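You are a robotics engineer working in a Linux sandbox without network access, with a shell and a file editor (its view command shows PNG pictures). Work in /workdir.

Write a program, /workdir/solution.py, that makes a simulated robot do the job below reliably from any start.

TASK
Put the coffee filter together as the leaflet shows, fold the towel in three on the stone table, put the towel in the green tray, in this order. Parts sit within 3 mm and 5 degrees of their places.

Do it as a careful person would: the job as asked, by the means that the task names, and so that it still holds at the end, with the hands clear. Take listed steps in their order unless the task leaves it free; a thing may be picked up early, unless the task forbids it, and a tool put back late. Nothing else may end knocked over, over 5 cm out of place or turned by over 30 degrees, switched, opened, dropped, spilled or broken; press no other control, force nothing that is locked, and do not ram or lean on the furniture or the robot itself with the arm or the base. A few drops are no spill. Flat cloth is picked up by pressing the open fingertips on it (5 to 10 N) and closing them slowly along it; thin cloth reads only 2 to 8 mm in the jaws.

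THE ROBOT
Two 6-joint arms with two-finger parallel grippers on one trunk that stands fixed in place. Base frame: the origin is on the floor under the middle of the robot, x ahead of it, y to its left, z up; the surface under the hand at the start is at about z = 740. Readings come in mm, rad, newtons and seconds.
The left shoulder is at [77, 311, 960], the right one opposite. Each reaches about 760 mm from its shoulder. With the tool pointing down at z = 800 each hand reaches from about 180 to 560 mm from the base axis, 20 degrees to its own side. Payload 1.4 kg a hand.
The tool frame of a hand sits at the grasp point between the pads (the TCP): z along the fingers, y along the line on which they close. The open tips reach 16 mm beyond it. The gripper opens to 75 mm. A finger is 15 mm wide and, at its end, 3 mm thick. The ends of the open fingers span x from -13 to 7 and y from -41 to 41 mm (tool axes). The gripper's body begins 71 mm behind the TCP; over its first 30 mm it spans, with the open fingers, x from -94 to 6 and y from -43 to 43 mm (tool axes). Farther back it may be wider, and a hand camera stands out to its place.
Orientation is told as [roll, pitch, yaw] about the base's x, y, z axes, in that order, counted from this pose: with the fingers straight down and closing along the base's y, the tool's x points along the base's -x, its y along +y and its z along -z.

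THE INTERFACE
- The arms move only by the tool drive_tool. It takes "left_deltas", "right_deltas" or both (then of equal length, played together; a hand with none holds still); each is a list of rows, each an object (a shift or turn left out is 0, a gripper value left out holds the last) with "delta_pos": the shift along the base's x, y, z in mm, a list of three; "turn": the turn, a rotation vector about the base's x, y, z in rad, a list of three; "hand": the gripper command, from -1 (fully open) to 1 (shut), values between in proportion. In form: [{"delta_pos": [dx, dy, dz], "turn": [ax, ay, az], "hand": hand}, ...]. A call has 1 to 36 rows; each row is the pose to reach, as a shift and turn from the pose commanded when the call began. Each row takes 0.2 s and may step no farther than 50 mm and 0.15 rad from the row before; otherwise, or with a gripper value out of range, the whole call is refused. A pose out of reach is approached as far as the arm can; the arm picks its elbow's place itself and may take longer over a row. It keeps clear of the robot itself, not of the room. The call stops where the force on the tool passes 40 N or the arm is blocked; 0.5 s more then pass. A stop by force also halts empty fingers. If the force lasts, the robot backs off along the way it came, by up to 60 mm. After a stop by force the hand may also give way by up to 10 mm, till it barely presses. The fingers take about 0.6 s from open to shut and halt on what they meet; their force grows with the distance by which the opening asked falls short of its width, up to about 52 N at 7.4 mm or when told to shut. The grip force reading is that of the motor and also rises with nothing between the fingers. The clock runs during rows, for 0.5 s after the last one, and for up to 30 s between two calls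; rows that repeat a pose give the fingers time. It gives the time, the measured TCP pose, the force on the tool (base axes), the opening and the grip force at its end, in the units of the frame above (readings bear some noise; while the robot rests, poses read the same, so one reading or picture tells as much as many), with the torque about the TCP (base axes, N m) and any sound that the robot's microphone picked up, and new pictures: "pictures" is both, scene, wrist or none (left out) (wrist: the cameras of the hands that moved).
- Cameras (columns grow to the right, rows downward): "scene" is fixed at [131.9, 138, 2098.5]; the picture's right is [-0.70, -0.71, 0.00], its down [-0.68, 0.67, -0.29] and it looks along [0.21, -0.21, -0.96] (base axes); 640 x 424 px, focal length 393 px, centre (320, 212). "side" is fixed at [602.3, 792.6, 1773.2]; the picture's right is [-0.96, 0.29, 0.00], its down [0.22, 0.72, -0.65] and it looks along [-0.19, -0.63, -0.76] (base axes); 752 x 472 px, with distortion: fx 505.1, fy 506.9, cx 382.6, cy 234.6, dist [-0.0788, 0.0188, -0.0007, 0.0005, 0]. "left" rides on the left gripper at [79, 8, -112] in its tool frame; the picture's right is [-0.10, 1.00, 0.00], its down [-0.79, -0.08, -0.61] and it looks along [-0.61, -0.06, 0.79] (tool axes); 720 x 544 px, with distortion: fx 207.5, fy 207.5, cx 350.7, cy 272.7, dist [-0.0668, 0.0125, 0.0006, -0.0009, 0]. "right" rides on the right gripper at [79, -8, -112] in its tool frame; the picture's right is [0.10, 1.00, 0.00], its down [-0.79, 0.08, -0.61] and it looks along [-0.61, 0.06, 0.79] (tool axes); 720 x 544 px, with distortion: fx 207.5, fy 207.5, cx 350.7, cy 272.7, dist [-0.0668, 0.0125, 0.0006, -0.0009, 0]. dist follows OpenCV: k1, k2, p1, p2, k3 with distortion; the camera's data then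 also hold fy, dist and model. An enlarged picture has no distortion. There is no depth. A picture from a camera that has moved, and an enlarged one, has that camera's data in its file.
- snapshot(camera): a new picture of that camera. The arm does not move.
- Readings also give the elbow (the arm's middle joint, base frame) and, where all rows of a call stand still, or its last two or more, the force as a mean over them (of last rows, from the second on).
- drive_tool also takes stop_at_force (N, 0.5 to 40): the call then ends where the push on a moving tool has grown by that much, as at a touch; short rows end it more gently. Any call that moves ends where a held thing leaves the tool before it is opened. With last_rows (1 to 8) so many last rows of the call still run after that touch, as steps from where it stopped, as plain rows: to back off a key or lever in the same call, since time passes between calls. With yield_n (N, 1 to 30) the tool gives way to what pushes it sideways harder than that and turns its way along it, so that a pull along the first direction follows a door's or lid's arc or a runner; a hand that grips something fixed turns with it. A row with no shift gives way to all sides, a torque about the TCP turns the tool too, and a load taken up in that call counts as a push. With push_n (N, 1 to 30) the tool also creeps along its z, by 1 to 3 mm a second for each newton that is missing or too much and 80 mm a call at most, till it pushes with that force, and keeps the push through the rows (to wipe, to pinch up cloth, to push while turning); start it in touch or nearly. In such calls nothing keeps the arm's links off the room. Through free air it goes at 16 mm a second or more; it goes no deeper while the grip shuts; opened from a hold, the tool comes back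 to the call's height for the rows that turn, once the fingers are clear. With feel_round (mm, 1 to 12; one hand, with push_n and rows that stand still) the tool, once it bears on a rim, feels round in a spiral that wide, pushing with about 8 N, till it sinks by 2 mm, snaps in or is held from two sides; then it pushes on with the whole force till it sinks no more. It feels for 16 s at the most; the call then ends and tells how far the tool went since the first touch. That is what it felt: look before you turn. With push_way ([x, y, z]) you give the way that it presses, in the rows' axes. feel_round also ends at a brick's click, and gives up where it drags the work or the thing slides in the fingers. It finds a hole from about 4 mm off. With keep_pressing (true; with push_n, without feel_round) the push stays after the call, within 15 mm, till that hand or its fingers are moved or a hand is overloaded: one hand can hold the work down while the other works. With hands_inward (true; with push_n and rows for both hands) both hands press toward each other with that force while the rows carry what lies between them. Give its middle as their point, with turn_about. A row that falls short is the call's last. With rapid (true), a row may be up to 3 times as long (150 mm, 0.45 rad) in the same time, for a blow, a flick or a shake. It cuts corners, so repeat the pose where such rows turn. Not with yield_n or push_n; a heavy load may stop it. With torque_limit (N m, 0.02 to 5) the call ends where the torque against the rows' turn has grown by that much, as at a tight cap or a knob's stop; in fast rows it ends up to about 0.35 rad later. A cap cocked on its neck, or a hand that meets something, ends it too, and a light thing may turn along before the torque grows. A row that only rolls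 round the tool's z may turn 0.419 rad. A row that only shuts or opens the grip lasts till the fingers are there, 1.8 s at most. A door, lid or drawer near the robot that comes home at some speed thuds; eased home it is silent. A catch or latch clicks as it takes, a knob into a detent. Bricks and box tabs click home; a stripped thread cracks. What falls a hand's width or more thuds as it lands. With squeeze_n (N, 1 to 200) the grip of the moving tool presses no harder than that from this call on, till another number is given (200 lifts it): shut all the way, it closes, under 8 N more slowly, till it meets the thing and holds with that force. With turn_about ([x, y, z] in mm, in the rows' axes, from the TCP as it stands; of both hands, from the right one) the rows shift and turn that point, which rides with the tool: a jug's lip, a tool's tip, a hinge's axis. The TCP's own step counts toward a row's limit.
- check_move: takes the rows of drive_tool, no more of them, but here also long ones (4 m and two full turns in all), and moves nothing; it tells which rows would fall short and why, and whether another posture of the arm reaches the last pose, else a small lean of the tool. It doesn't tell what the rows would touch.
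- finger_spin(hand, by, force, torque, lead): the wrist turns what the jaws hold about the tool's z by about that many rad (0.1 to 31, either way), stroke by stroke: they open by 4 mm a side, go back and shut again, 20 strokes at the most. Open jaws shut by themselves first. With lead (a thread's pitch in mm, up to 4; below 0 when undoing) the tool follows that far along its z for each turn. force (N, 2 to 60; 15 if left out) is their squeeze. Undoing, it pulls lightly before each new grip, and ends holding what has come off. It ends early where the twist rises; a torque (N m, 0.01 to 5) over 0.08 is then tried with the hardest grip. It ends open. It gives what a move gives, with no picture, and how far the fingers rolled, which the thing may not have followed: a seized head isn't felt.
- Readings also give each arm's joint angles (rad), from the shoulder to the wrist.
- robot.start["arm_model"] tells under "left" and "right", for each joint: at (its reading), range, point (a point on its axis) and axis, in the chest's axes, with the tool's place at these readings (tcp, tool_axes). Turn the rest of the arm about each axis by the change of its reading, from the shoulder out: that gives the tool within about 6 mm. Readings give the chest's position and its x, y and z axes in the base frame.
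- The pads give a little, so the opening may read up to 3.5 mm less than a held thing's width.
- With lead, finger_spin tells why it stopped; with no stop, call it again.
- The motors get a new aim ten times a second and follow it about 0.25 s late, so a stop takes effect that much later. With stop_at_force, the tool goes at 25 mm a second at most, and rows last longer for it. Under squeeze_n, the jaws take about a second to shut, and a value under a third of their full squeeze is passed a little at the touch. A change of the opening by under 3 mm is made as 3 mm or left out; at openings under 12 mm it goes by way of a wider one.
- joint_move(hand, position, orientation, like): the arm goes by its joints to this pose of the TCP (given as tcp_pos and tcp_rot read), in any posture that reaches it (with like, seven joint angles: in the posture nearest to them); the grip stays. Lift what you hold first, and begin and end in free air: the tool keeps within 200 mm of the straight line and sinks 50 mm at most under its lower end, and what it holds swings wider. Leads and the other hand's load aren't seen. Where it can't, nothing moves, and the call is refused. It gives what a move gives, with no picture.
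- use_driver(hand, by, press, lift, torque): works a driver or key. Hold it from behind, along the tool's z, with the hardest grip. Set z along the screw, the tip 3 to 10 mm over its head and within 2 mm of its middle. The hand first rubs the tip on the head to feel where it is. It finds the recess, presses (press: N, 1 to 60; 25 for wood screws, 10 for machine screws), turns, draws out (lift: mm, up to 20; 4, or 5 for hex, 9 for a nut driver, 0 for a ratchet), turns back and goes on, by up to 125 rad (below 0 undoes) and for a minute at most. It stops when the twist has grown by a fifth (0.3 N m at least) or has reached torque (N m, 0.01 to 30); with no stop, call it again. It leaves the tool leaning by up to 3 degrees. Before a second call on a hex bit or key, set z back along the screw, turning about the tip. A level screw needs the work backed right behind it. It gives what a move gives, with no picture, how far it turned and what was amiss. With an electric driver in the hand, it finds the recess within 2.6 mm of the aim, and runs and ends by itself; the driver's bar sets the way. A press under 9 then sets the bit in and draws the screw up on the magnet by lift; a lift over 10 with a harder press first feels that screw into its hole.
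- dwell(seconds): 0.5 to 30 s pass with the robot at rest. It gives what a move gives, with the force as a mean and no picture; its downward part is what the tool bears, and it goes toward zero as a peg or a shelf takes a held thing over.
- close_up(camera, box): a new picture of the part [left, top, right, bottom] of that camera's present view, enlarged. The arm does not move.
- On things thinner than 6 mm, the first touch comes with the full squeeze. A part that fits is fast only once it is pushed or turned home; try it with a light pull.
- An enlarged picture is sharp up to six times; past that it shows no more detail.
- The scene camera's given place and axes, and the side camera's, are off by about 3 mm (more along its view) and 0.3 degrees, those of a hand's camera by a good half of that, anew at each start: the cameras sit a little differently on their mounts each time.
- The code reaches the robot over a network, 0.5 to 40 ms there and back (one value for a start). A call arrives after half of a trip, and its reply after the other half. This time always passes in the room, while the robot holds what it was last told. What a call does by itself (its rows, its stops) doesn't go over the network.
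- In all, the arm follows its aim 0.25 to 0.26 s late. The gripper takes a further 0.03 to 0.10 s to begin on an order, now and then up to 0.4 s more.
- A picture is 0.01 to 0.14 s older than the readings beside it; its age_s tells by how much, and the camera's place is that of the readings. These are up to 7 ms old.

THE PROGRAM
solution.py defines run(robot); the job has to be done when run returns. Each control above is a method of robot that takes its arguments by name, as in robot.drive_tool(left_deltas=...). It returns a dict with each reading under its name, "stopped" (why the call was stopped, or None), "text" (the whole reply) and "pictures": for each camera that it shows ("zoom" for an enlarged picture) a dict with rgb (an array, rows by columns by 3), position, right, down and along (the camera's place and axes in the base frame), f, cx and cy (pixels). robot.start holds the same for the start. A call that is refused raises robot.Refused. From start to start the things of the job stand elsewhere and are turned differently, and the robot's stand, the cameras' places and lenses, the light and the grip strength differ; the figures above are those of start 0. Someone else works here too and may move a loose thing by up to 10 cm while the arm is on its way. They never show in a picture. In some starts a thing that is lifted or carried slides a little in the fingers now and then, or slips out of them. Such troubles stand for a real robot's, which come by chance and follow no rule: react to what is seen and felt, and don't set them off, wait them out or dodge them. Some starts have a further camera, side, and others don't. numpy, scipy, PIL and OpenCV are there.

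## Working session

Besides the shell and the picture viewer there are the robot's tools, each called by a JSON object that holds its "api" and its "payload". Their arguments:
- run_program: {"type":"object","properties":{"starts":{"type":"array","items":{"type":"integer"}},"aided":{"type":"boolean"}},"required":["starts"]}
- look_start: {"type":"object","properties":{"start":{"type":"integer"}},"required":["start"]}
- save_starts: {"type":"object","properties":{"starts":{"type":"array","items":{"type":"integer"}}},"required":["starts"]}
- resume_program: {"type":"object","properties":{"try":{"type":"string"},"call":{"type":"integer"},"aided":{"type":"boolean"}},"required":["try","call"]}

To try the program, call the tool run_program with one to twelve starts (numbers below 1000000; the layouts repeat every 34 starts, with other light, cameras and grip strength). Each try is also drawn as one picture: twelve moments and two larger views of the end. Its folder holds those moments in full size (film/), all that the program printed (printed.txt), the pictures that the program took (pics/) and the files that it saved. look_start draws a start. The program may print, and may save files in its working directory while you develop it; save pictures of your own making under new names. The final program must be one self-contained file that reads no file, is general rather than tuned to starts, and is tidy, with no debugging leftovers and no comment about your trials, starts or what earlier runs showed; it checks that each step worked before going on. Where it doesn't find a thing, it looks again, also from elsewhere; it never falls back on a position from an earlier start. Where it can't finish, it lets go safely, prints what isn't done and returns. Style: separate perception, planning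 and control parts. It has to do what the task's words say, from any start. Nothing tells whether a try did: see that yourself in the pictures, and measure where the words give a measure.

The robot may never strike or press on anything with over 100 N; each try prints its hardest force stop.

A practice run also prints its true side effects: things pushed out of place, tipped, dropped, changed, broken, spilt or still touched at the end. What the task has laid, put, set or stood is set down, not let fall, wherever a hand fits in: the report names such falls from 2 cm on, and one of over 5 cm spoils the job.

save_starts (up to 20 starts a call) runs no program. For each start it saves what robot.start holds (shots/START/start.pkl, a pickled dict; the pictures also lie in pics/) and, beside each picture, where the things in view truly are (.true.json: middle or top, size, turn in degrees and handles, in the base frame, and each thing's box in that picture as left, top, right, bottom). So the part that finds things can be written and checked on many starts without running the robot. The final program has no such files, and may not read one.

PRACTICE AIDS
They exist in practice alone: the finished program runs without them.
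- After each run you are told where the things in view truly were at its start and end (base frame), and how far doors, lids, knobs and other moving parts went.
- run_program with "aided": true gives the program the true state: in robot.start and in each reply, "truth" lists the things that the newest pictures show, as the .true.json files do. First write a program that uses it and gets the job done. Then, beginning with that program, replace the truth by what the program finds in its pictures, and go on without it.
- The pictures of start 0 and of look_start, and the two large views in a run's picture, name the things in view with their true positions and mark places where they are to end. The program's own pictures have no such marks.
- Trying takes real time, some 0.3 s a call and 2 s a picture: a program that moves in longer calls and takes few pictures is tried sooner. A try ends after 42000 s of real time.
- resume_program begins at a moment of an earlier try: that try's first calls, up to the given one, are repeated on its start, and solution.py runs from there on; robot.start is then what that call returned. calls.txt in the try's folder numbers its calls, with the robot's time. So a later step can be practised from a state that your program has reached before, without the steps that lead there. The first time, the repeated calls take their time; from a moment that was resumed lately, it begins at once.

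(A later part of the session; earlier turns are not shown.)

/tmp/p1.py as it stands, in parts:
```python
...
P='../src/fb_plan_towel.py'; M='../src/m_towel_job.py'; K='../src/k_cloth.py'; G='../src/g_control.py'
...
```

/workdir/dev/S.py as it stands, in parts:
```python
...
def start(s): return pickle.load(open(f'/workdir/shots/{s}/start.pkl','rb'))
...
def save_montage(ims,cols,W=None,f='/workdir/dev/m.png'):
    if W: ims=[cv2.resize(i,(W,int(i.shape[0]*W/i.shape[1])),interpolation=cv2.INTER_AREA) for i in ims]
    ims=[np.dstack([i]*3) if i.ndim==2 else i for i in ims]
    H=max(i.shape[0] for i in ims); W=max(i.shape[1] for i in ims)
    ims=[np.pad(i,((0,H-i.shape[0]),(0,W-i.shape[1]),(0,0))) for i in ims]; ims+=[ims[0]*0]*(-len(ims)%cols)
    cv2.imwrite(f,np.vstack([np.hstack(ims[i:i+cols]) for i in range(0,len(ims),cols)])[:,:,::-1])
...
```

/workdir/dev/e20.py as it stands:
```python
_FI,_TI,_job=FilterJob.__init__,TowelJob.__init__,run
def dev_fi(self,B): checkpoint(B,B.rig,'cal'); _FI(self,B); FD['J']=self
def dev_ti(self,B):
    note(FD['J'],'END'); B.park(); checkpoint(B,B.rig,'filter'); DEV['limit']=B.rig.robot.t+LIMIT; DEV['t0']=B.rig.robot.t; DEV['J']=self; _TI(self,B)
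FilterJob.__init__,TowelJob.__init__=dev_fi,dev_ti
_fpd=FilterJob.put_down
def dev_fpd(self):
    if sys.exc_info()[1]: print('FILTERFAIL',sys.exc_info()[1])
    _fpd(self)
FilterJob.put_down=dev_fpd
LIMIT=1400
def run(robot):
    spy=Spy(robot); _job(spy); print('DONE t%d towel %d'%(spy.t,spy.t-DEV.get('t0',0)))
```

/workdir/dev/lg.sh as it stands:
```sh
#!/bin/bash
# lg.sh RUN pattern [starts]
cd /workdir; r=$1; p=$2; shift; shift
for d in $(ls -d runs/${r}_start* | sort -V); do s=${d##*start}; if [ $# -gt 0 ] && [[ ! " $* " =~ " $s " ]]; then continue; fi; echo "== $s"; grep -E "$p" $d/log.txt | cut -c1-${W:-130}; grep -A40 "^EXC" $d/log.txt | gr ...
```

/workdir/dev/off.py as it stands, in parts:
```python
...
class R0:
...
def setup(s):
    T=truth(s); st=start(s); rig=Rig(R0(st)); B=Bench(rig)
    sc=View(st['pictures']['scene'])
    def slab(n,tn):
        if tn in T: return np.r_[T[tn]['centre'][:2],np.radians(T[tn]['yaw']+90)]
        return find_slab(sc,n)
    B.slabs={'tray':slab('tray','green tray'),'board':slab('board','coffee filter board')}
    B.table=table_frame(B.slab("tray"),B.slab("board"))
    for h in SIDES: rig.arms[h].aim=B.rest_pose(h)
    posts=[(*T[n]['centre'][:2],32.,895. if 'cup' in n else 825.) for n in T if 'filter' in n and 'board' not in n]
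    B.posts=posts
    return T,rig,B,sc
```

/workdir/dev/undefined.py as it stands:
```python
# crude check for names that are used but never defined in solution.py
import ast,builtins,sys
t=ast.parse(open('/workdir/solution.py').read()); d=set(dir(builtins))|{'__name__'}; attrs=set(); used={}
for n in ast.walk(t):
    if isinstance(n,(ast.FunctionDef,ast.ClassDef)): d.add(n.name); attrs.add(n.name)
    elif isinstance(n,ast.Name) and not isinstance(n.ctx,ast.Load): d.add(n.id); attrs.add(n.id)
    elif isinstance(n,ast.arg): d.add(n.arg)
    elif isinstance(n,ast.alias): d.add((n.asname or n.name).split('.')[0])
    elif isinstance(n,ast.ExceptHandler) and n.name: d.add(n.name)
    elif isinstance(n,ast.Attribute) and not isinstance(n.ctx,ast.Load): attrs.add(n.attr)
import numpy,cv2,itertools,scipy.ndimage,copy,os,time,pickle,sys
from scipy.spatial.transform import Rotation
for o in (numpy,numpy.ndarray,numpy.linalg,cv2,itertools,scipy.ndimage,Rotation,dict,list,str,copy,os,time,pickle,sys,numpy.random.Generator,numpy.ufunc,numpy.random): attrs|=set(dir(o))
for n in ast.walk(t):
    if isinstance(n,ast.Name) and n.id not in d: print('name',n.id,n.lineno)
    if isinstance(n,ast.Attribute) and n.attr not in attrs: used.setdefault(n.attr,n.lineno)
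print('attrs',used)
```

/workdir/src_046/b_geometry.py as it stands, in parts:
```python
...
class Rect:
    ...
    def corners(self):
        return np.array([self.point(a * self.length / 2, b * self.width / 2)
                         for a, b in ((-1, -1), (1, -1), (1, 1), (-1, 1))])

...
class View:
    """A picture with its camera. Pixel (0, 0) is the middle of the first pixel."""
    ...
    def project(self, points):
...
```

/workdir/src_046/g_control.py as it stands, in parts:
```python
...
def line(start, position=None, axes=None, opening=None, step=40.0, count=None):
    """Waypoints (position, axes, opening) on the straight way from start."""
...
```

View /workdir/dev/m.png

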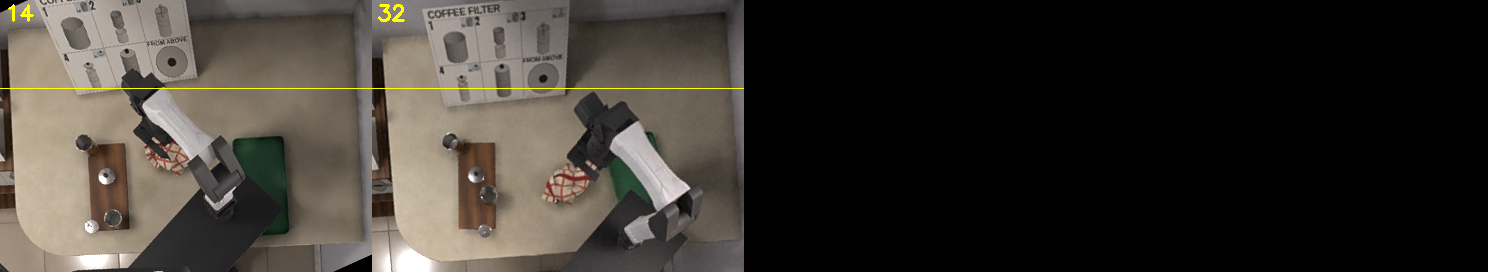

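```bash
cd /workdir/dev; cat off.py; cat > t58.py <<'EOF'
from off import *
import json,glob
ims=[]
for s in (14,32):
    T,rig,B,sc=setup(s); v=View(start(s)['pictures']['scene']); k=2.0
    x,y=np.mgrid[1000:-200:-k,500:-1000:-k]; px=v.project(np.c_[x.ravel(),y.ravel(),0*x.ravel()+740]).reshape(*x.shape,2).astype(np.float32)
    im=np.clip(cv2.remap(v.rgb,px[...,0],px[...,1],cv2.INTER_LINEAR)*1.3,0,255).astype(np.uint8); P=lambda p:(int((500-p[1])/k),int((1000-p[0])/k))
    for side,arm in rig.arms.items():
        for r,c in((500,(0,255,0)),(650,(255,255,0)),(62,(255,0,0))): cv2.circle(im,P(arm.kinematics.base),int(r/k),c,1)
    cv2.polylines(im,[np.array([P(p) for p in B.table.corners()])],True,(0,255,255))
    for n in('tray','board'): cv2.polylines(im,[np.array([P(p) for p in B.slab(n).corners()])],True,(255,0,255))
    cv2.line(im,P((163,500)),P((163,-500)),(255,0,0))
    for xx in range(0,1000,200): cv2.putText(im,str(xx),P((xx,495)),0,.5,(255,255,255),1)
    for yy in range(-800,500,200): cv2.putText(im,str(yy),P((-190,yy)),0,.5,(255,255,255),1)
    ims.append(im)
    for n,t in T.items(): print(s,n,{a:t[a] for a in t if a in('centre','top','size','yaw')})
save_montage(ims,2)
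EOF
python3 t58.py
```

```text
from S import *
class R0:
    def __init__(s,st): s.start=st
def setup(s):
    T=truth(s); st=start(s); rig=Rig(R0(st)); B=Bench(rig)
    sc=View(st['pictures']['scene'])
    def slab(n,tn):
        if tn in T: return np.r_[T[tn]['centre'][:2],np.radians(T[tn]['yaw']+90)]
        return find_slab(sc,n)
    B.slabs={'tray':slab('tray','green tray'),'board':slab('board','coffee filter board')}
    B.table=table_frame(B.slab("tray"),B.slab("board"))
    for h in SIDES: rig.arms[h].aim=B.rest_pose(h)
    posts=[(*T[n]['centre'][:2],32.,895. if 'cup' in n else 825.) for n in T if 'filter' in n and 'board' not in n]
    B.posts=posts
    return T,rig,B,sc
14 plain filter cup {'centre': [322.0, -41.0, 777.0], 'size': [56.0, 56.0, 58.0], 'yaw': 1.0}
14 pierced filter chamber {'centre': [556.0, -161.0, 782.0], 'size': [56.0, 55.0, 68.0], 'yaw': -131.0}
14 filter plunger {'centre': [375.0, 34.0, 773.0], 'size': [46.0, 46.0, 50.0], 'yaw': 134.0}
14 filter lid {'centre': [451.0, -129.0, 761.0], 'size': [56.0, 56.0, 26.0], 'yaw': 45.0}
14 towel {'centre': [319.0, -360.0, 762.0]}
14 stone table {'top': [350.0, -421.0, 740.0], 'size': [1190.0, 780.0], 'yaw': -135.0}
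14 towel tray {'top': [35.0, -461.0, 744.0], 'size': [174.0, 334.0], 'yaw': -134.0}
14 green tray {'centre': [35.0, -461.0, 751.0], 'size': [180.0, 340.0, 22.0], 'yaw': -134.0}
14 coffee filter board {'centre': [426.0, -105.0, 744.0], 'size': [130.0, 300.0, 8.0], 'yaw': -135.0}
32 plain filter cup {'centre': [718.0, -186.0, 775.0], 'size': [56.0, 56.0, 58.0], 'yaw': 18.0}
32 pierced filter chamber {'centre': [506.0, -131.0, 782.0], 'size': [56.0, 55.0, 68.0], 'yaw': 25.0}
32 filter plunger {'centre': [444.0, -28.0, 770.0], 'size': [46.0, 46.0, 50.0], 'yaw': 42.0}
32 filter lid {'centre': [596.0, -161.0, 761.0], 'size': [56.0, 56.0, 26.0], 'yaw': 41.0}
32 towel {'centre': [334.0, -346.0, 768.0]}
32 stone table {'top': [456.0, -456.0, 740.0], 'size': [1190.0, 780.0], 'yaw': -135.0}
32 towel tray {'top': [141.0, -505.0, 744.0], 'size': [174.0, 334.0], 'yaw': -123.0}
32 green tray {'centre': [141.0, -505.0, 751.0], 'size': [180.0, 340.0, 22.0], 'yaw': -123.0}
```

View /workdir/dev/m.png

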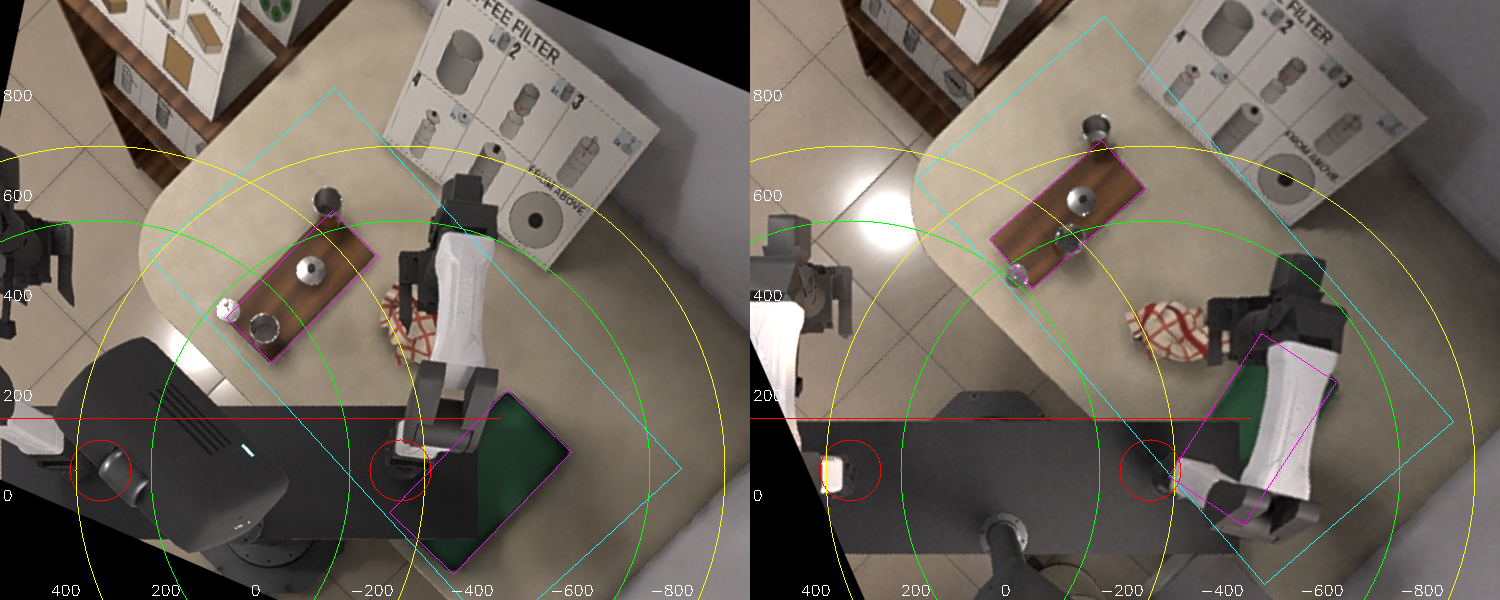

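```bash
cd /workdir/dev; sed -i 's/^LIMIT=1400/LIMIT=2600/' e20.py; ./mk.sh harness.py cl0.py cl1.py fl.py tw.py e20.py; python3 undefined.py; cp -r ../src ../src_049
```

```text
name draw_cloth 2954
attrs {'co_name': 3041, 'ModuleType': 2823, 'f_code': 3041, 'mid': 2858, 'snapshot': 2899, 'dwell': 1674, 'drive_tool': 1730, 'format_exc': 3068, 'check_move': 1800, 'extract_tb': 3000}
```

{"api": "run_program", "payload": {"starts": [137,138,139,140,141,142,143,144,145,147,149,151], "aided": true}}

```text
start 137: the program ran to its end; ended at 677 s after 486 calls; force stops 0; side effects: none; picture: runs/049_start137/film.png
truly, at the start (base frame, mm): plain filter cup middle [474.0, 285.0, 777.0], turned 165.0 degrees; pierced filter chamber middle [317.0, 235.0, 782.0], turned 90.0 degrees; filter plunger middle [238.0, 181.0, 773.0], turned -36.0 degrees; filter lid middle [428.0, 164.0, 760.0], turned -167.0 degrees; towel middle [431.0, -143.0, 763.0], its own corners [[503.0, -146.0, 741.0], [474.0, -235.0, 741.0], [437.0, -254.0, 765.0], [358.0, -108.0, 741.0]], 23% lying open; stone table top [545.0, -100.0, 740.0], turned -90.0 degrees; towel tray top [370.0, -391.0, 744.0], turned -110.0 degrees; coffee filter board middle [352.0, 235.0, 744.0], turned -90.0 degrees; green tray middle [370.0, -391.0, 751.0], turned -110.0 degrees
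truly, at the end (base frame, mm): plain filter cup middle [477.0, 286.0, 777.0], turned 164.0 degrees; pierced filter chamber middle [477.0, 285.0, 833.0], turned 112.0 degrees; filter plunger middle [476.0, 284.0, 831.0], turned 41.0 degrees; filter lid middle [478.0, 285.0, 873.0], turned -149.0 degrees; towel middle [383.0, -404.0, 748.0], its own corners [[533.0, -398.0, 745.0], [263.0, -307.0, 746.0], [231.0, -425.0, 761.0], [495.0, -511.0, 745.0]], 34% lying open; stone table top [545.0, -100.0, 740.0], turned -90.0 degrees; towel tray top [376.0, -394.0, 744.0], turned -109.0 degrees; coffee filter board middle [352.0, 235.0, 744.0], turned -90.0 degrees; green tray middle [376.0, -394.0, 751.0], turned -109.0 degrees

start 138: the program ran to its end; ended at 626 s after 518 calls; force stops 0; side effects: none; picture: runs/049_start138/film.png
truly, at the start (base frame, mm): plain filter cup middle [568.0, 279.0, 775.0], turned -71.0 degrees; pierced filter chamber middle [372.0, 250.0, 782.0], turned 91.0 degrees; filter plunger middle [272.0, 287.0, 773.0], turned 126.0 degrees; filter lid middle [468.0, 202.0, 761.0], turned 41.0 degrees; towel middle [516.0, -14.0, 763.0], its own corners [[558.0, -32.0, 741.0], [512.0, -128.0, 741.0], [546.0, -94.0, 769.0], [583.0, 88.0, 741.0]], 22% lying open; stone table top [595.0, -50.0, 740.0], turned -90.0 degrees; towel tray top [386.0, -386.0, 744.0], turned -93.0 degrees; coffee filter board middle [407.0, 251.0, 744.0], turned -89.0 degrees; green tray middle [386.0, -386.0, 751.0], turned -93.0 degrees
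truly, at the end (base frame, mm): plain filter cup middle [467.0, 279.0, 777.0], turned -95.0 degrees; pierced filter chamber middle [467.0, 279.0, 833.0], turned 96.0 degrees; filter plunger middle [467.0, 278.0, 831.0], turned 141.0 degrees; filter lid middle [467.0, 280.0, 873.0], turned 85.0 degrees; towel middle [407.0, -398.0, 748.0], its own corners [[538.0, -473.0, 757.0], [271.0, -458.0, 748.0], [267.0, -332.0, 745.0], [548.0, -335.0, 745.0]], 36% lying open; stone table top [595.0, -50.0, 740.0], turned -90.0 degrees; towel tray top [387.0, -382.0, 744.0], turned -93.0 degrees; green tray middle [387.0, -382.0, 751.0], turned -93.0 degrees; coffee filter board middle [407.0, 251.0, 744.0], turned -89.0 degrees

start 139: the program ran to its end; ended at 855 s after 618 calls; force stops 0; side effects: none; picture: runs/049_start139/film.png
truly, at the start (base frame, mm): plain filter cup middle [529.0, 259.0, 777.0], turned 46.0 degrees; pierced filter chamber middle [270.0, 186.0, 778.0], turned 159.0 degrees; filter plunger middle [275.0, 320.0, 773.0], turned -148.0 degrees; filter lid middle [423.0, 205.0, 761.0], turned -79.0 degrees; towel middle [511.0, -59.0, 766.0], its own corners [[550.0, -69.0, 741.0], [499.0, -154.0, 741.0], [540.0, -127.0, 770.0], [462.0, 35.0, 741.0]], 17% lying open; stone table top [595.0, -50.0, 740.0], turned -90.0 degrees; towel tray top [417.0, -341.0, 744.0], turned -88.0 degrees; coffee filter board middle [402.0, 267.0, 744.0], turned -93.0 degrees; green tray middle [417.0, -341.0, 751.0], turned -88.0 degrees
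truly, at the end (base frame, mm): plain filter cup middle [460.0, 269.0, 777.0], turned 48.0 degrees; pierced filter chamber middle [461.0, 269.0, 833.0], turned -150.0 degrees; filter plunger middle [459.0, 269.0, 831.0], turned 157.0 degrees; filter lid middle [461.0, 269.0, 873.0], turned -139.0 degrees; towel middle [408.0, -352.0, 747.0], its own corners [[549.0, -290.0, 746.0], [266.0, -296.0, 754.0], [281.0, -414.0, 773.0], [552.0, -407.0, 760.0]], 35% lying open; stone table top [595.0, -50.0, 740.0], turned -90.0 degrees; towel tray top [418.0, -341.0, 744.0], turned -87.0 degrees; green tray middle [418.0, -341.0, 751.0], turned -87.0 degrees; coffee filter board middle [402.0, 267.0, 744.0], turned -93.0 degrees

start 140: the program ran to its end; ended at 727 s after 554 calls; force stops 0; side effects: none; picture: runs/049_start140/film.png
truly, at the start (base frame, mm): plain filter cup middle [577.0, 277.0, 777.0], turned -28.0 degrees; pierced filter chamber middle [318.0, 240.0, 782.0], turned -114.0 degrees; filter plunger middle [294.0, 323.0, 773.0], turned -167.0 degrees; filter lid middle [466.0, 301.0, 761.0], turned 93.0 degrees; towel middle [499.0, -58.0, 761.0], its own corners [[565.0, -69.0, 741.0], [538.0, -157.0, 741.0], [508.0, -146.0, 765.0], [416.0, 2.0, 741.0]], 23% lying open; stone table top [595.0, -50.0, 740.0], turned -90.0 degrees; towel tray top [393.0, -372.0, 744.0], turned -97.0 degrees; coffee filter board middle [431.0, 299.0, 744.0], turned -87.0 degrees; green tray middle [393.0, -372.0, 751.0], turned -97.0 degrees
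truly, at the end (base frame, mm): plain filter cup middle [396.0, 295.0, 777.0], turned -30.0 degrees; pierced filter chamber middle [396.0, 296.0, 833.0], turned -108.0 degrees; filter plunger middle [398.0, 294.0, 831.0], turned 147.0 degrees; filter lid middle [397.0, 295.0, 873.0], turned 128.0 degrees; towel middle [407.0, -377.0, 749.0], its own corners [[524.0, -453.0, 768.0], [258.0, -413.0, 748.0], [293.0, -267.0, 746.0], [555.0, -352.0, 758.0]], 38% lying open; stone table top [595.0, -50.0, 740.0], turned -90.0 degrees; towel tray top [394.0, -367.0, 744.0], turned -97.0 degrees; green tray middle [394.0, -367.0, 751.0], turned -97.0 degrees; coffee filter board middle [431.0, 299.0, 744.0], turned -87.0 degrees

start 141: the program ran to its end; ended at 1007 s after 714 calls; force stops 0; side effects: none; picture: runs/049_start141/film.png
truly, at the start (base frame, mm): plain filter cup middle [520.0, 223.0, 777.0], turned -105.0 degrees; pierced filter chamber middle [410.0, 92.0, 779.0], turned 19.0 degrees; filter plunger middle [330.0, 229.0, 773.0], turned -115.0 degrees; filter lid middle [554.0, 114.0, 758.0], turned -5.0 degrees; towel middle [460.0, -210.0, 760.0], its own corners [[526.0, -224.0, 741.0], [477.0, -284.0, 741.0], [451.0, -330.0, 753.0], [359.0, -89.0, 741.0]], 29% lying open; stone table top [595.0, -150.0, 740.0], turned -90.0 degrees; towel tray top [441.0, -484.0, 744.0], turned -75.0 degrees; coffee filter board middle [406.0, 174.0, 744.0], turned -84.0 degrees; green tray middle [441.0, -484.0, 751.0], turned -75.0 degrees
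truly, at the end (base frame, mm): plain filter cup middle [473.0, 204.0, 777.0], turned -110.0 degrees; pierced filter chamber middle [473.0, 204.0, 833.0], turned 37.0 degrees; filter plunger middle [471.0, 203.0, 831.0], turned -115.0 degrees; filter lid middle [473.0, 204.0, 873.0], turned 2.0 degrees; towel middle [465.0, -488.0, 748.0], its own corners [[587.0, -388.0, 745.0], [315.0, -462.0, 745.0], [327.0, -575.0, 754.0], [600.0, -525.0, 762.0]], 35% lying open; stone table top [595.0, -150.0, 740.0], turned -90.0 degrees; towel tray top [441.0, -484.0, 744.0], turned -75.0 degrees; coffee filter board middle [406.0, 174.0, 744.0], turned -84.0 degrees; green tray middle [441.0, -484.0, 751.0], turned -75.0 degrees

start 142: the program ran to its end; ended at 889 s after 702 calls; force stops 0; side effects: none; picture: runs/049_start142/film.png
truly, at the start (base frame, mm): plain filter cup middle [526.0, 247.0, 777.0], turned 80.0 degrees; pierced filter chamber middle [490.0, 342.0, 782.0], turned -136.0 degrees; filter plunger middle [354.0, 368.0, 771.0], turned -172.0 degrees; filter lid middle [339.0, 243.0, 761.0], turned 72.0 degrees; towel middle [379.0, 31.0, 763.0], its own corners [[433.0, 37.0, 741.0], [444.0, -79.0, 741.0], [394.0, -71.0, 754.0], [272.0, 73.0, 741.0]], 25% lying open; stone table top [595.0, 0.0, 740.0], turned -90.0 degrees; towel tray top [435.0, -289.0, 744.0], turned -85.0 degrees; coffee filter board middle [453.0, 300.0, 744.0], turned -86.0 degrees; green tray middle [435.0, -289.0, 751.0], turned -85.0 degrees
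truly, at the end (base frame, mm): plain filter cup middle [526.0, 247.0, 777.0], turned 80.0 degrees; pierced filter chamber middle [490.0, 342.0, 782.0], turned -136.0 degrees; filter plunger middle [354.0, 368.0, 771.0], turned -172.0 degrees; filter lid middle [339.0, 243.0, 761.0], turned 72.0 degrees; towel middle [379.0, 31.0, 763.0], its own corners [[433.0, 37.0, 741.0], [444.0, -79.0, 741.0], [394.0, -71.0, 754.0], [272.0, 73.0, 741.0]], 25% lying open; stone table top [595.0, 0.0, 740.0], turned -90.0 degrees; towel tray top [435.0, -289.0, 744.0], turned -85.0 degrees; green tray middle [435.0, -289.0, 751.0], turned -85.0 degrees; coffee filter board middle [453.0, 300.0, 744.0], turned -86.0 degrees

start 143: the program ran to its end; ended at 2929 s after 1763 calls; force stops 0; side effects: checked towel is still touched; picture: runs/049_start143/film.png
truly, at the start (base frame, mm): plain filter cup middle [532.0, 343.0, 777.0], turned 176.0 degrees; pierced filter chamber middle [377.0, 298.0, 779.0], turned 85.0 degrees; filter plunger middle [290.0, 422.0, 773.0], turned -11.0 degrees; filter lid middle [479.0, 430.0, 761.0], turned 159.0 degrees; towel middle [408.0, 105.0, 769.0], its own corners [[452.0, 114.0, 741.0], [429.0, 12.0, 741.0], [441.0, 10.0, 760.0], [335.0, 156.0, 749.0]], 16% lying open; stone table top [595.0, 50.0, 740.0], turned -90.0 degrees; towel tray top [413.0, -200.0, 744.0], turned -87.0 degrees; coffee filter board middle [406.0, 384.0, 744.0], turned -83.0 degrees; green tray middle [413.0, -200.0, 751.0], turned -87.0 degrees
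truly, at the end (base frame, mm): plain filter cup middle [423.0, 385.0, 777.0], turned -173.0 degrees; pierced filter chamber middle [423.0, 384.0, 833.0], turned 100.0 degrees; filter plunger middle [424.0, 383.0, 831.0], turned -51.0 degrees; filter lid middle [424.0, 385.0, 873.0], turned 179.0 degrees; towel middle [320.0, 119.0, 751.0], its own corners [[279.0, -89.0, 741.0], [310.0, 149.0, 770.0], [319.0, 316.0, 781.0], [407.0, 151.0, 741.0]], 37% lying open; stone table top [595.0, 50.0, 740.0], turned -90.0 degrees; towel tray top [413.0, -199.0, 744.0], turned -87.0 degrees; coffee filter board middle [406.0, 384.0, 744.0], turned -83.0 degrees; green tray middle [413.0, -199.0, 751.0], turned -87.0 degrees

start 144: the program ran to its end; ended at 983 s after 708 calls; force stops 0; side effects: none; picture: runs/049_start144/film.png
truly, at the start (base frame, mm): plain filter cup middle [592.0, 292.0, 775.0], turned -130.0 degrees; pierced filter chamber middle [322.0, 299.0, 782.0], turned -100.0 degrees; filter plunger middle [340.0, 187.0, 773.0], turned -34.0 degrees; filter lid middle [496.0, 195.0, 760.0], turned -77.0 degrees; towel middle [377.0, -43.0, 763.0], its own corners [[439.0, -45.0, 741.0], [417.0, -132.0, 741.0], [411.0, -130.0, 741.0], [278.0, -28.0, 741.0]], 20% lying open; stone table top [595.0, -50.0, 740.0], turned -90.0 degrees; towel tray top [418.0, -310.0, 744.0], turned -82.0 degrees; coffee filter board middle [436.0, 256.0, 744.0], turned -80.0 degrees; green tray middle [418.0, -310.0, 751.0], turned -82.0 degrees
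truly, at the end (base frame, mm): plain filter cup middle [465.0, 284.0, 777.0], turned -151.0 degrees; pierced filter chamber middle [464.0, 284.0, 833.0], turned -104.0 degrees; filter plunger middle [464.0, 284.0, 831.0], turned -16.0 degrees; filter lid middle [465.0, 284.0, 873.0], turned -65.0 degrees; towel middle [393.0, -320.0, 748.0], its own corners [[245.0, -279.0, 747.0], [525.0, -240.0, 746.0], [541.0, -365.0, 760.0], [268.0, -386.0, 754.0]], 35% lying open; stone table top [595.0, -50.0, 740.0], turned -90.0 degrees; towel tray top [416.0, -305.0, 744.0], turned -82.0 degrees; green tray middle [416.0, -305.0, 751.0], turned -82.0 degrees; coffee filter board middle [436.0, 256.0, 744.0], turned -80.0 degrees

start 145: the program ran to its end; ended at 1516 s after 1286 calls; force stops 0; side effects: none; picture: runs/049_start145/film.png
truly, at the start (base frame, mm): plain filter cup middle [554.0, 298.0, 777.0], turned -171.0 degrees; pierced filter chamber middle [398.0, 247.0, 782.0], turned 94.0 degrees; filter plunger middle [271.0, 202.0, 770.0], turned 70.0 degrees; filter lid middle [291.0, 314.0, 759.0], turned -177.0 degrees; towel middle [346.0, -33.0, 758.0], its own corners [[423.0, -16.0, 741.0], [453.0, -107.0, 741.0], [405.0, -119.0, 772.0], [238.0, -23.0, 750.0]], 25% lying open; stone table top [595.0, -50.0, 740.0], turned -90.0 degrees; towel tray top [453.0, -388.0, 744.0], turned -81.0 degrees; coffee filter board middle [433.0, 249.0, 744.0], turned -86.0 degrees; green tray middle [453.0, -388.0, 751.0], turned -81.0 degrees
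truly, at the end (base frame, mm): plain filter cup middle [479.0, 275.0, 777.0], turned -174.0 degrees; pierced filter chamber middle [478.0, 274.0, 833.0], turned 98.0 degrees; filter plunger middle [479.0, 274.0, 831.0], turned 148.0 degrees; filter lid middle [335.0, 433.0, 754.0], turned -156.0 degrees; towel middle [346.0, -33.0, 758.0], its own corners [[423.0, -16.0, 741.0], [453.0, -107.0, 741.0], [405.0, -119.0, 772.0], [238.0, -23.0, 750.0]], 25% lying open; stone table top [595.0, -50.0, 740.0], turned -90.0 degrees; towel tray top [453.0, -388.0, 744.0], turned -81.0 degrees; coffee filter board middle [433.0, 249.0, 744.0], turned -86.0 degrees; green tray middle [453.0, -388.0, 751.0], turned -81.0 degrees

start 147: the program ran to its end; ended at 779 s after 574 calls; force stops 1, the hardest at 40 N; side effects: none; picture: runs/049_start147/film.png
truly, at the start (base frame, mm): plain filter cup middle [534.0, 152.0, 777.0], turned 88.0 degrees; pierced filter chamber middle [382.0, 264.0, 782.0], turned 58.0 degrees; filter plunger middle [221.0, 244.0, 770.0], turned -57.0 degrees; filter lid middle [521.0, 233.0, 761.0], turned 69.0 degrees; towel middle [434.0, -112.0, 762.0], its own corners [[481.0, -129.0, 741.0], [442.0, -219.0, 741.0], [453.0, -206.0, 752.0], [454.0, 2.0, 741.0]], 21% lying open; stone table top [545.0, -100.0, 740.0], turned -90.0 degrees; towel tray top [370.0, -419.0, 744.0], turned -86.0 degrees; coffee filter board middle [385.0, 204.0, 744.0], turned -89.0 degrees; green tray middle [370.0, -419.0, 751.0], turned -86.0 degrees
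truly, at the end (base frame, mm): plain filter cup middle [455.0, 207.0, 777.0], turned 90.0 degrees; pierced filter chamber middle [454.0, 207.0, 833.0], turned 51.0 degrees; filter plunger middle [454.0, 207.0, 831.0], turned -115.0 degrees; filter lid middle [454.0, 207.0, 873.0], turned -6.0 degrees; towel middle [371.0, -415.0, 750.0], its own corners [[496.0, -321.0, 760.0], [220.0, -374.0, 745.0], [243.0, -508.0, 745.0], [488.0, -460.0, 750.0]], 38% lying open; stone table top [545.0, -100.0, 740.0], turned -90.0 degrees; towel tray top [371.0, -418.0, 744.0], turned -85.0 degrees; green tray middle [371.0, -418.0, 751.0], turned -85.0 degrees; coffee filter board middle [386.0, 206.0, 744.0], turned -90.0 degrees

start 149: the program ran to its end; ended at 700 s after 547 calls; force stops 0; side effects: none; picture: runs/049_start149/film.png
truly, at the start (base frame, mm): plain filter cup middle [590.0, 328.0, 775.0], turned 15.0 degrees; pierced filter chamber middle [496.0, 327.0, 782.0], turned 87.0 degrees; filter plunger middle [287.0, 407.0, 773.0], turned 166.0 degrees; filter lid middle [318.0, 296.0, 759.0], turned 180.0 degrees; towel middle [381.0, 87.0, 769.0], its own corners [[437.0, 78.0, 741.0], [448.0, -15.0, 741.0], [449.0, 23.0, 771.0], [369.0, 187.0, 741.0]], 17% lying open; stone table top [595.0, 50.0, 740.0], turned -90.0 degrees; towel tray top [450.0, -303.0, 744.0], turned -104.0 degrees; coffee filter board middle [425.0, 373.0, 744.0], turned -89.0 degrees; green tray middle [450.0, -303.0, 751.0], turned -104.0 degrees
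truly, at the end (base frame, mm): plain filter cup middle [460.0, 400.0, 777.0], turned 13.0 degrees; pierced filter chamber middle [460.0, 400.0, 833.0], turned 95.0 degrees; filter plunger middle [459.0, 399.0, 831.0], turned 130.0 degrees; filter lid middle [461.0, 399.0, 873.0], turned -142.0 degrees; towel middle [429.0, -304.0, 747.0], its own corners [[279.0, -327.0, 766.0], [544.0, -398.0, 745.0], [581.0, -270.0, 745.0], [301.0, -217.0, 745.0]], 35% lying open; stone table top [595.0, 50.0, 740.0], turned -90.0 degrees; towel tray top [449.0, -302.0, 744.0], turned -104.0 degrees; coffee filter board middle [425.0, 373.0, 744.0], turned -89.0 degrees; green tray middle [449.0, -302.0, 751.0], turned -104.0 degrees

start 151: the program ran to its end; ended at 512 s after 443 calls; force stops 0; side effects: none; picture: runs/049_start151/film.png
truly, at the start (base frame, mm): plain filter cup middle [548.0, 228.0, 777.0], turned -107.0 degrees; pierced filter chamber middle [373.0, 297.0, 782.0], turned -158.0 degrees; filter plunger middle [290.0, 302.0, 773.0], turned -64.0 degrees; filter lid middle [472.0, 285.0, 761.0], turned 83.0 degrees; towel middle [516.0, -39.0, 763.0], its own corners [[563.0, -44.0, 741.0], [525.0, -153.0, 741.0], [543.0, -118.0, 765.0], [554.0, 100.0, 741.0]], 21% lying open; stone table top [595.0, -50.0, 740.0], turned -90.0 degrees; towel tray top [411.0, -299.0, 744.0], turned -96.0 degrees; green tray middle [411.0, -299.0, 751.0], turned -96.0 degrees; coffee filter board middle [438.0, 290.0, 744.0], turned -97.0 degrees
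truly, at the end (base frame, mm): plain filter cup middle [537.0, 317.0, 777.0], turned -97.0 degrees; pierced filter chamber middle [538.0, 317.0, 833.0], turned -154.0 degrees; filter plunger middle [537.0, 315.0, 831.0], turned -17.0 degrees; filter lid middle [538.0, 316.0, 873.0], turned 63.0 degrees; towel middle [384.0, -290.0, 748.0], its own corners [[531.0, -250.0, 745.0], [253.0, -218.0, 745.0], [247.0, -335.0, 776.0], [497.0, -387.0, 745.0]], 36% lying open; stone table top [595.0, -50.0, 740.0], turned -90.0 degrees; towel tray top [411.0, -294.0, 744.0], turned -96.0 degrees; green tray middle [411.0, -294.0, 751.0], turned -96.0 degrees; coffee filter board middle [438.0, 289.0, 744.0], turned -97.0 degrees
```

```bash
cd /workdir/dev; W=120 ./lg.sh 049 'TROUBLE|PACKET|DRAWN|LIFTED|FILTERFAIL|DONE' 137 138 139 140 141 144 147 149 151 | awk '/^PACKET/{print substr($0,1,75);next}{print}'; W=130 ./lg.sh 049 'STEP (survey|add|relo|stand)|FILTERFAIL|DONE|LYING|left the' 142 145 | head -90
```

```text
== 137
PACKET #427 t572 flaw 14 true [ 6  6  5 10] hems 282 269 293 x 142 out 393 
PACKET #444 t603 flaw 14 true [ 6  6  5 10] hems 282 269 293 x 142 out 168 
LIFTED [2.7, 3.3]
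DRAWN inset 19 [2.7, 3.3] True
PACKET #464 t640 flaw 6 true [3 5 6 3] hems 283 281 290 x 134 out -10 at [-
PACKET #481 t671 flaw 7 true [4 4 3 3] hems 284 278 289 x 136 out -10 at [1
DONE t677 towel 456
== 138
PACKET #461 t534 flaw 7 true [0 3 3 0] hems 279 282 290 x 133 out 446 at [-
PACKET #477 t561 flaw 7 true [0 3 3 0] hems 279 282 289 x 133 out 161 at [ 
LIFTED [5.1, 3.4]
DRAWN inset 20 [5.1, 3.4] True
PACKET #497 t593 flaw 17 true [8 7 1 5] hems 267 281 284 x 145 out -3 at [ 
PACKET #513 t619 flaw 18 true [8 6 1 5] hems 267 281 283 x 146 out -4 at [ 
DONE t625 towel 317
== 139
PACKET #562 t769 flaw 0 true [4 5 2 6] hems 276 277 285 x 129 out 380 at [-
PACKET #578 t794 flaw 2 true [4 5 2 6] hems 276 277 285 x 130 out 148 at [ 
LIFTED [2.9, 6.1]
DRAWN inset 17 [2.9, 6.1] True
PACKET #597 t824 flaw 6 true [5 4 6 4] hems 283 273 288 x 133 out -5 at [11
PACKET #613 t849 flaw 9 true [6 5 8 4] hems 283 271 281 x 137 out -10 at [-
DONE t855 towel 597
== 140
PACKET #497 t635 flaw 6 true [ 4 10  9  3] hems 273 276 284 x 133 out 403 a
PACKET #513 t659 flaw 6 true [ 4 10  9  3] hems 273 276 284 x 133 out 157 a
LIFTED [3.4, 2.4]
DRAWN inset 18 [3.4, 2.0] True
PACKET #533 t695 flaw 24 true [13 11 10 10] hems 274 276 286 x 152 out -1 a
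PACKET #549 t720 flaw 26 true [13 13 11  9] hems 269 275 284 x 154 out -5 a
DONE t726 towel 486
== 141
PACKET #488 t635 flaw 25 true [14 27 13 13] hems 264 277 303 x 142 out 418 
PACKET #657 t917 flaw 18 true [10 25 12 10] hems 264 278 300 x 132 out 407 
PACKET #673 t943 flaw 21 true [10 25 12 10] hems 264 278 300 x 133 out 158 
LIFTED [6.3, 2.9]
DRAWN inset 22 [6.3, 2.9] True
PACKET #693 t975 flaw 14 true [10 11  7  7] hems 282 279 297 x 134 out -4 a
PACKET #709 t1000 flaw 12 true [10 11  6  8] hems 281 277 298 x 136 out -3 
DONE t1006 towel 778
== 144
PACKET #432 t527 flaw 8 true [4 3 2 3] hems 282 278 288 x 136 out 354 at [ 
PACKET #448 t552 flaw 9 true [4 3 2 3] hems 282 278 288 x 137 out 160 at [ 
LIFTED [12.4, 3.1]
DRAWN inset 26 [12.4, 3.1] True
PACKET #467 t581 flaw 19 true [13  9  8 21] hems 280 257 293 x 147 out 14 a
PACKET #632 t873 flaw 8 true [11  8  1 18] hems 281 270 291 x 132 out 380 a
PACKET #648 t898 flaw 6 true [11  8  1 18] hems 281 270 292 x 132 out 160 a
LIFTED [3.2, 7.0]
DRAWN inset 17 [3.2, 7.0] True
PACKET #667 t934 flaw 6 true [ 9  3  0 13] hems 282 274 284 x 135 out -6 at
PACKET #683 t959 flaw 6 true [ 8  2  1 11] hems 282 273 285 x 135 out -6 at
DONE t982 towel 718
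== 147
PACKET #366 t443 flaw 15 true [ 3 12 10  2] hems 275 283 285 x 137 out 464 
PACKET #382 t469 flaw 14 true [ 3 12 10  2] hems 275 283 285 x 137 out 165 
PACKET #511 t675 flaw 6 true [ 6  3 11 19] hems 280 252 290 x 130 out 423 a
PACKET #528 t704 flaw 5 true [ 6  3 11 19] hems 280 252 290 x 129 out 155 a
LIFTED [2.6, 3.1]
DRAWN inset 15 [2.6, 3.1] True
PACKET #548 t736 flaw 21 true [10  7  9 21] hems 280 251 287 x 149 out -9 a
PACKET #569 t774 flaw 23 true [11  7 11 22] hems 281 249 285 x 152 out 0 at
DONE t779 towel 539
== 149
PACKET #385 t459 flaw 36 true [ 5 24 21  2] hems 280 275 300 x 164 out 330 
PACKET #440 t537 flaw 4 true [3 1 0 3] hems 283 280 285 x 131 out 347 at [-
PACKET #456 t564 flaw 4 true [3 1 0 3] hems 283 280 285 x 130 out 153 at [ 
LIFTED [2.1, 3.1]
LIFTED [2.1, 3.1]
PACKET #474 t591 flaw 9 true [8 7 3 4] hems 267 282 280 x 133 out 152 at [ 
PACKET #490 t615 flaw 8 true [8 7 3 4] hems 267 282 280 x 133 out 162 at [ 
LIFTED [4.6, 3.6]
DRAWN inset 28 [4.6, 3.6] True
PACKET #510 t647 flaw 8 true [10  6  4 10] hems 272 286 282 x 130 out -8 at
PACKET #526 t674 flaw 5 true [7 4 5 8] hems 275 285 288 x 132 out -9 at [-1
PACKET #542 t694 flaw 5 true [7 4 4 7] hems 275 284 288 x 132 out -7 at [-1
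DONE t700 towel 476
== 151
PACKET #386 t418 flaw 17 true [2 1 1 4] hems 280 274 292 x 145 out 314 at [
PACKET #402 t443 flaw 17 true [2 1 1 4] hems 280 274 291 x 146 out 173 at [
LIFTED [2.6, 5.7]
DRAWN inset 35 [2.6, 5.5] True
PACKET #422 t480 flaw 16 true [ 5  6 13 13] hems 278 258 284 x 144 out -3 a
PACKET #438 t505 flaw 18 true [ 6  5 13 14] hems 279 257 286 x 146 out -5 a
DONE t512 towel 233
== 142
LYING #86 cup 3 seen 0.09 at [725.6 231.7 768. ] axis [-1.   0.1  0. ] err [104.3 109.3  -9. ] 0
LYING #86 chamber 3 seen 0.16 at [725.6 227.7 768. ] axis [-1. -0. -0.] err [140.3  10.3 -14. ] 0
LYING #95 cup 3 seen 0.30 at [703.6 227.7 768. ] axis [-0. -1. -0.] err [ 82.3 105.3  -9. ] 0
LYING #95 chamber 3 seen 0.33 at [705.6 287.7 768. ] axis [ 0. -1. -0.] err [120.3  70.3 -14. ] 0
LYING #104 cup 3 seen 0.22 at [697.6 207.7 768. ] axis [-0. -1. -0.] err [76.3 85.3 -9. ] 0
LYING #104 chamber 3 seen 0.23 at [697.6 219.7 768. ] axis [ 0. -1. -0.] err [112.3   2.3 -14. ] 0
LYING #113 cup 3 seen 0.23 at [701.6 199.7 768. ] axis [-0. -1. -0.] err [80.3 77.3 -9. ] 0
LYING #113 chamber 3 seen 0.24 at [701.6 203.7 768. ] axis [ 0. -1. -0.] err [116.3 -13.7 -14. ] 0
LYING #131 cup 3 seen 0.16 at [689.6  91.7 776. ] axis [-0.1 -1.  -0. ] err [ 68.3 -30.7  -1. ] 0
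LYING #131 chamber 3 seen 0.15 at [689.6  91.7 776. ] axis [ 0. -1. -0.] err [ 104.3 -125.7   -6. ] 0
LYING #155 cup 3 seen 0.14 at [663.6  41.7 776. ] axis [-1.  0.  0.] err [ 42.3 -80.7  -1. ] 0
LYING #155 chamber 3 seen 0.12 at [667.6  43.7 776. ] axis [-1.   0.3  0. ] err [  82.3 -173.7   -6. ] 0
LYING #164 cup 3 seen 0.30 at [701.6 245.7 768. ] axis [-0. -1. -0.] err [ 80.3 123.3  -9. ] 0
LYING #164 chamber 3 seen 0.32 at [701.6 235.7 768. ] axis [ 0. -1. -0.] err [116.3  18.3 -14. ] 0
LYING #191 cup 3 seen 0.14 at [659.6  -6.3 776. ] axis [-1.   0.2  0. ] err [  38.3 -128.7   -1. ] 0
LYING #191 chamber 3 seen 0.15 at [661.6  -8.3 776. ] axis [-1.   0.2  0. ] err [  76.3 -225.7   -6. ] 0
LYING #200 cup 3 seen 0.16 at [691.6 111.7 776. ] axis [-0.1 -1.  -0. ] err [ 70.3 -10.7  -1. ] 0
LYING #200 chamber 3 seen 0.16 at [691.6 111.7 776. ] axis [ 0. -1. -0.] err [ 106.3 -105.7   -6. ] 0
LYING #236 cup 3 seen 0.06 at [728.2 234.1 768. ] axis [-0.9  0.4  0. ] err [106.9 111.7  -9. ] 0
LYING #236 chamber 3 seen 0.15 at [728.2 230.1 768. ] axis [-1. -0. -0.] err [142.9  12.7 -14. ] 0
LYING #245 cup 3 seen 0.29 at [704.2 228.1 768. ] axis [-0.1 -1.  -0. ] err [ 82.9 105.7  -9. ] 0
LYING #245 chamber 3 seen 0.31 at [704.2 228.1 768. ] axis [ 0. -1. -0.] err [118.9  10.7 -14. ] 0
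LYING #254 cup 3 seen 0.33 at [708.2 298.1 768. ] axis [-0.1 -1.  -0. ] err [ 86.9 175.7  -9. ] 0
LYING #254 chamber 3 seen 0.35 at [708.2 298.1 768. ] axis [ 0. -1. -0.] err [122.9  80.7 -14. ] 0
LYING #263 cup 3 seen 0.24 at [702.2 208.1 768. ] axis [-0.1 -1.  -0. ] err [80.9 85.7 -9. ] 0
LYING #263 chamber 3 seen 0.25 at [702.2 216.1 768. ] axis [ 0. -1. -0.] err [116.9  -1.3 -14. ] 0
FILTERFAIL a part of the filter is not to be found
LYING #302 cup 3 seen 0.07 at [725.6 231.7 768. ] axis [-0.9  0.3  0. ] err [104.3 109.3  -9. ] 0
LYING #302 chamber 3 seen 0.15 at [725.6 227.7 768. ] axis [-1. -0. -0.] err [140.3  10.3 -14. ] 0
LYING #311 cup 3 seen 0.30 at [705.6 287.7 768. ] axis [-0.1 -1.  -0. ] err [ 84.3 165.3  -9. ] 0
LYING #311 chamber 3 seen 0.31 at [705.6 287.7 768. ] axis [ 0. -1. -0.] err [120.3  70.3 -14. ] 0
LYING #320 cup 3 seen 0.26 at [701.6 221.7 768. ] axis [ 0. -1. -0.] err [80.3 99.3 -9. ] 0
LYING #320 chamber 3 seen 0.28 at [701.6 227.7 768. ] axis [ 0. -1. -0.] err [116.3  10.3 -14. ] 0
LYING #329 cup 3 seen 0.20 at [701.6 203.7 768. ] axis [-0.1 -1.  -0. ] err [80.3 81.3 -9. ] 0
LYING #329 chamber 3 seen 0.21 at [701.6 205.7 768. ] axis [ 0. -1. -0.] err [116.3 -11.7 -14. ] 0
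LYING #347 cup 3 seen 0.15 at [687.6  91.7 776. ] axis [-0.1 -1.  -0. ] err [ 66.3 -30.7  -1. ] 0
LYING #347 chamber 3 seen 0.14 at [687.6  91.7 776. ] axis [ 0. -1. -0.] err [ 102.3 -125.7   -6. ] 0
LYING #371 cup 3 seen 0.13 at [663.6  41.7 776. ] axis [-1.  0.  0.] err [ 42.3 -80.7  -1. ] 0
LYING #371 chamber 3 seen 0.12 at [665.6  43.7 776. ] axis [-1.   0.2  0. ] err [  80.3 -173.7   -6. ] 0
LYING #380 cup 3 seen 0.29 at [703.6 273.7 768. ] axis [-0. -1. -0.] err [ 82.3 151.3  -9. ] 0
LYING #380 chamber 3 seen 0.31 at [703.6 287.7 768. ] axis [ 0. -1. -0.] err [118.3  70.3 -14. ] 0
LYING #407 cup 3 seen 0.13 at [649.6   7.7 776. ] axis [0.1 1.  0. ] err [  28.3 -114.7   -1. ] 0
LYING #407 chamber 3 seen 0.14 at [663.6  -8.3 776. ] axis [-1.   0.3  0. ] err [  78.3 -225.7   -6. ] 0
LYING #416 cup 3 seen 0.17 at [697.6 107.7 776. ] axis [-0.7  0.7  0. ] err [ 76.3 -14.7  -1. ] 0
LYING #416 chamber 3 seen 0.17 at [689.6 111.7 776. ] axis [ 0. -1. -0.] err [ 104.3 -105.7   -6. ] 0
LYING #452 cup 3 seen 0.07 at [728.2 232.1 768. ] axis [-0.9  0.3  0. ] err [106.9 109.7  -9. ] 0
LYING #452 chamber 3 seen 0.16 at [728.2 230.1 768. ] axis [-1. -0. -0.] err [142.9  12.7 -14. ] 0
LYING #461 cup 3 seen 0.28 at [704.2 242.1 768. ] axis [-0. -1. -0.] err [ 82.9 119.7  -9. ] 0
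LYING #461 chamber 3 seen 0.30 at [704.2 230.1 768. ] axis [ 0. -1. -0.] err [118.9  12.7 -14. ] 0
LYING #470 cup 3 seen 0.34 at [708.2 298.1 768. ] axis [0.1 1.  0. ] err [ 86.9 175.7  -9. ] 0
LYING #470 chamber 3 seen 0.36 at [708.2 298.1 768. ] axis [ 0. -1. -0.] err [122.9  80.7 -14. ] 0
LYING #479 cup 3 seen 0.22 at [702.2 202.1 768. ] axis [-0.1 -1.  -0. ] err [80.9 79.7 -9. ] 0
LYING #479 chamber 3 seen 0.22 at [702.2 202.1 768. ] axis [ 0. -1. -0.] err [116.9 -15.3 -14. ] 0
FILTERFAIL a part of the filter is not to be found
LYING #518 cup 3 seen 0.09 at [725.6 233.7 768. ] axis [-1.   0.1  0. ] err [104.3 111.3  -9. ] 0
LYING #518 chamber 3 seen 0.16 at [725.6 231.7 768. ] axis [-1. -0. -0.] err [140.3  14.3 -14. ] 0
LYING #527 cup 3 seen 0.30 at [705.6 287.7 768. ] axis [-0.1 -1.  -0. ] err [ 84.3 165.3  -9. ] 0
LYING #527 chamber 3 seen 0.32 at [705.6 287.7 768. ] axis [-0.1 -1.  -0. ] err [120.3  70.3 -14. ] 0
LYING #536 cup 3 seen 0.24 at [699.6 219.7 768. ] axis [ 0. -1. -0.] err [78.3 97.3 -9. ] 0
LYING #536 chamber 3 seen 0.25 at [699.6 223.7 768. ] axis [ 0. -1. -0.] err [114.3   6.3 -14. ] 0
LYING #545 cup 3 seen 0.22 at [701.6 201.7 768. ] axis [-0.1 -1.  -0. ] err [80.3 79.3 -9. ] 0
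LYING #545 chamber 3 seen 0.22 at [701.6 205.7 768. ] axis [ 0. -1. -0.] err [116.3 -11.7 -14. ] 0
LYING #566 cup 3 seen 0.15 at [687.6  91.7 776. ] axis [-0.1 -1.  -0. ] err [ 66.3 -30.7  -1. ] 0
LYING #566 chamber 3 seen 0.15 at [687.6  91.7 776. ] axis [ 0. -1. -0.] err [ 102.3 -125.7   -6. ] 0
LYING #593 cup 3 seen 0.12 at [663.6  41.7 776. ] axis [-1.  0.  0.] err [ 42.3 -80.7  -1. ] 0
LYING #593 chamber 3 seen 0.11 at [665.6  41.7 776. ] axis [-1.   0.2  0. ] err [  80.3 -175.7   -6. ] 0
LYING #602 cup 3 seen 0.30 at [703.6 289.7 768. ] axis [-0.1 -1.  -0. ] err [ 82.3 167.3  -9. ] 0
LYING #602 chamber 3 seen 0.32 at [703.6 289.7 768. ] axis [ 0. -1. -0.] err [118.3  72.3 -14. ] 0
LYING #629 cup 3 seen 0.15 at [657.6  -6.3 776. ] axis [-1.   0.2  0. ] err [  36.3 -128.7   -1. ] 0
LYING #629 chamber 3 seen 0.15 at [659.6  -8.3 776. ] axis [-1.   0.2  0. ] err [  74.3 -225.7   -6. ] 0
LYING #638 cup 3 seen 0.17 at [689.6 109.7 776. ] axis [-0.1 -1.  -0. ] err [ 68.3 -12.7  -1. ] 0
LYING #638 chamber 3 seen 0.17 at [689.6 111.7 776. ] axis [ 0. -1. -0.] err [ 104.3 -105.7   -6. ] 0
LYING #674 cup 3 seen 0.12 at [724.2 226.1 768. ] axis [-1.   0.1  0. ] err [102.9 103.7  -9. ] 0
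LYING #674 chamber 3 seen 0.17 at [724.2 226.1 768. ] axis [-1. -0. -0.] err [138.9   8.7 -14. ] 0
LYING #683 cup 3 seen 0.28 at [704.2 244.1 768. ] axis [-0. -1. -0.] err [ 82.9 121.7  -9. ] 0
LYING #683 chamber 3 seen 0.30 at [704.2 248.1 768. ] axis [ 0. -1. -0.] err [118.9  30.7 -14. ] 0
LYING #692 cup 3 seen 0.34 at [708.2 298.1 768. ] axis [-0.1 -1.  -0. ] err [ 86.9 175.7  -9. ] 0
LYING #692 chamber 3 seen 0.35 at [708.2 298.1 768. ] axis [ 0. -1. -0.] err [122.9  80.7 -14. ] 0
LYING #701 cup 3 seen 0.15 at [722.2 264.1 768. ] axis [-1. -0. -0.] err [100.9 141.7  -9. ] 0
LYING #701 chamber 3 seen 0.18 at [722.2 264.1 768. ] axis [-1. -0. -0.] err [136.9  46.7 -14. ] 0
FILTERFAIL a part of the filter is not to be found
DONE t889 towel 889
== 145
STEP survey []  built 0 ['cup', 'chamber', 'plunger', 'lid']
STEP relocate ['cup'] True built 0 ['cup', 'chamber', 'plunger', 'lid']
STEP add ['chamber'] True built 2 ['plunger', 'lid']
STEP add ['plunger'] True built 3 ['lid']
STEP add ['lid'] False built 3 ['lid']
STEP survey []  built 3 ['lid']
```

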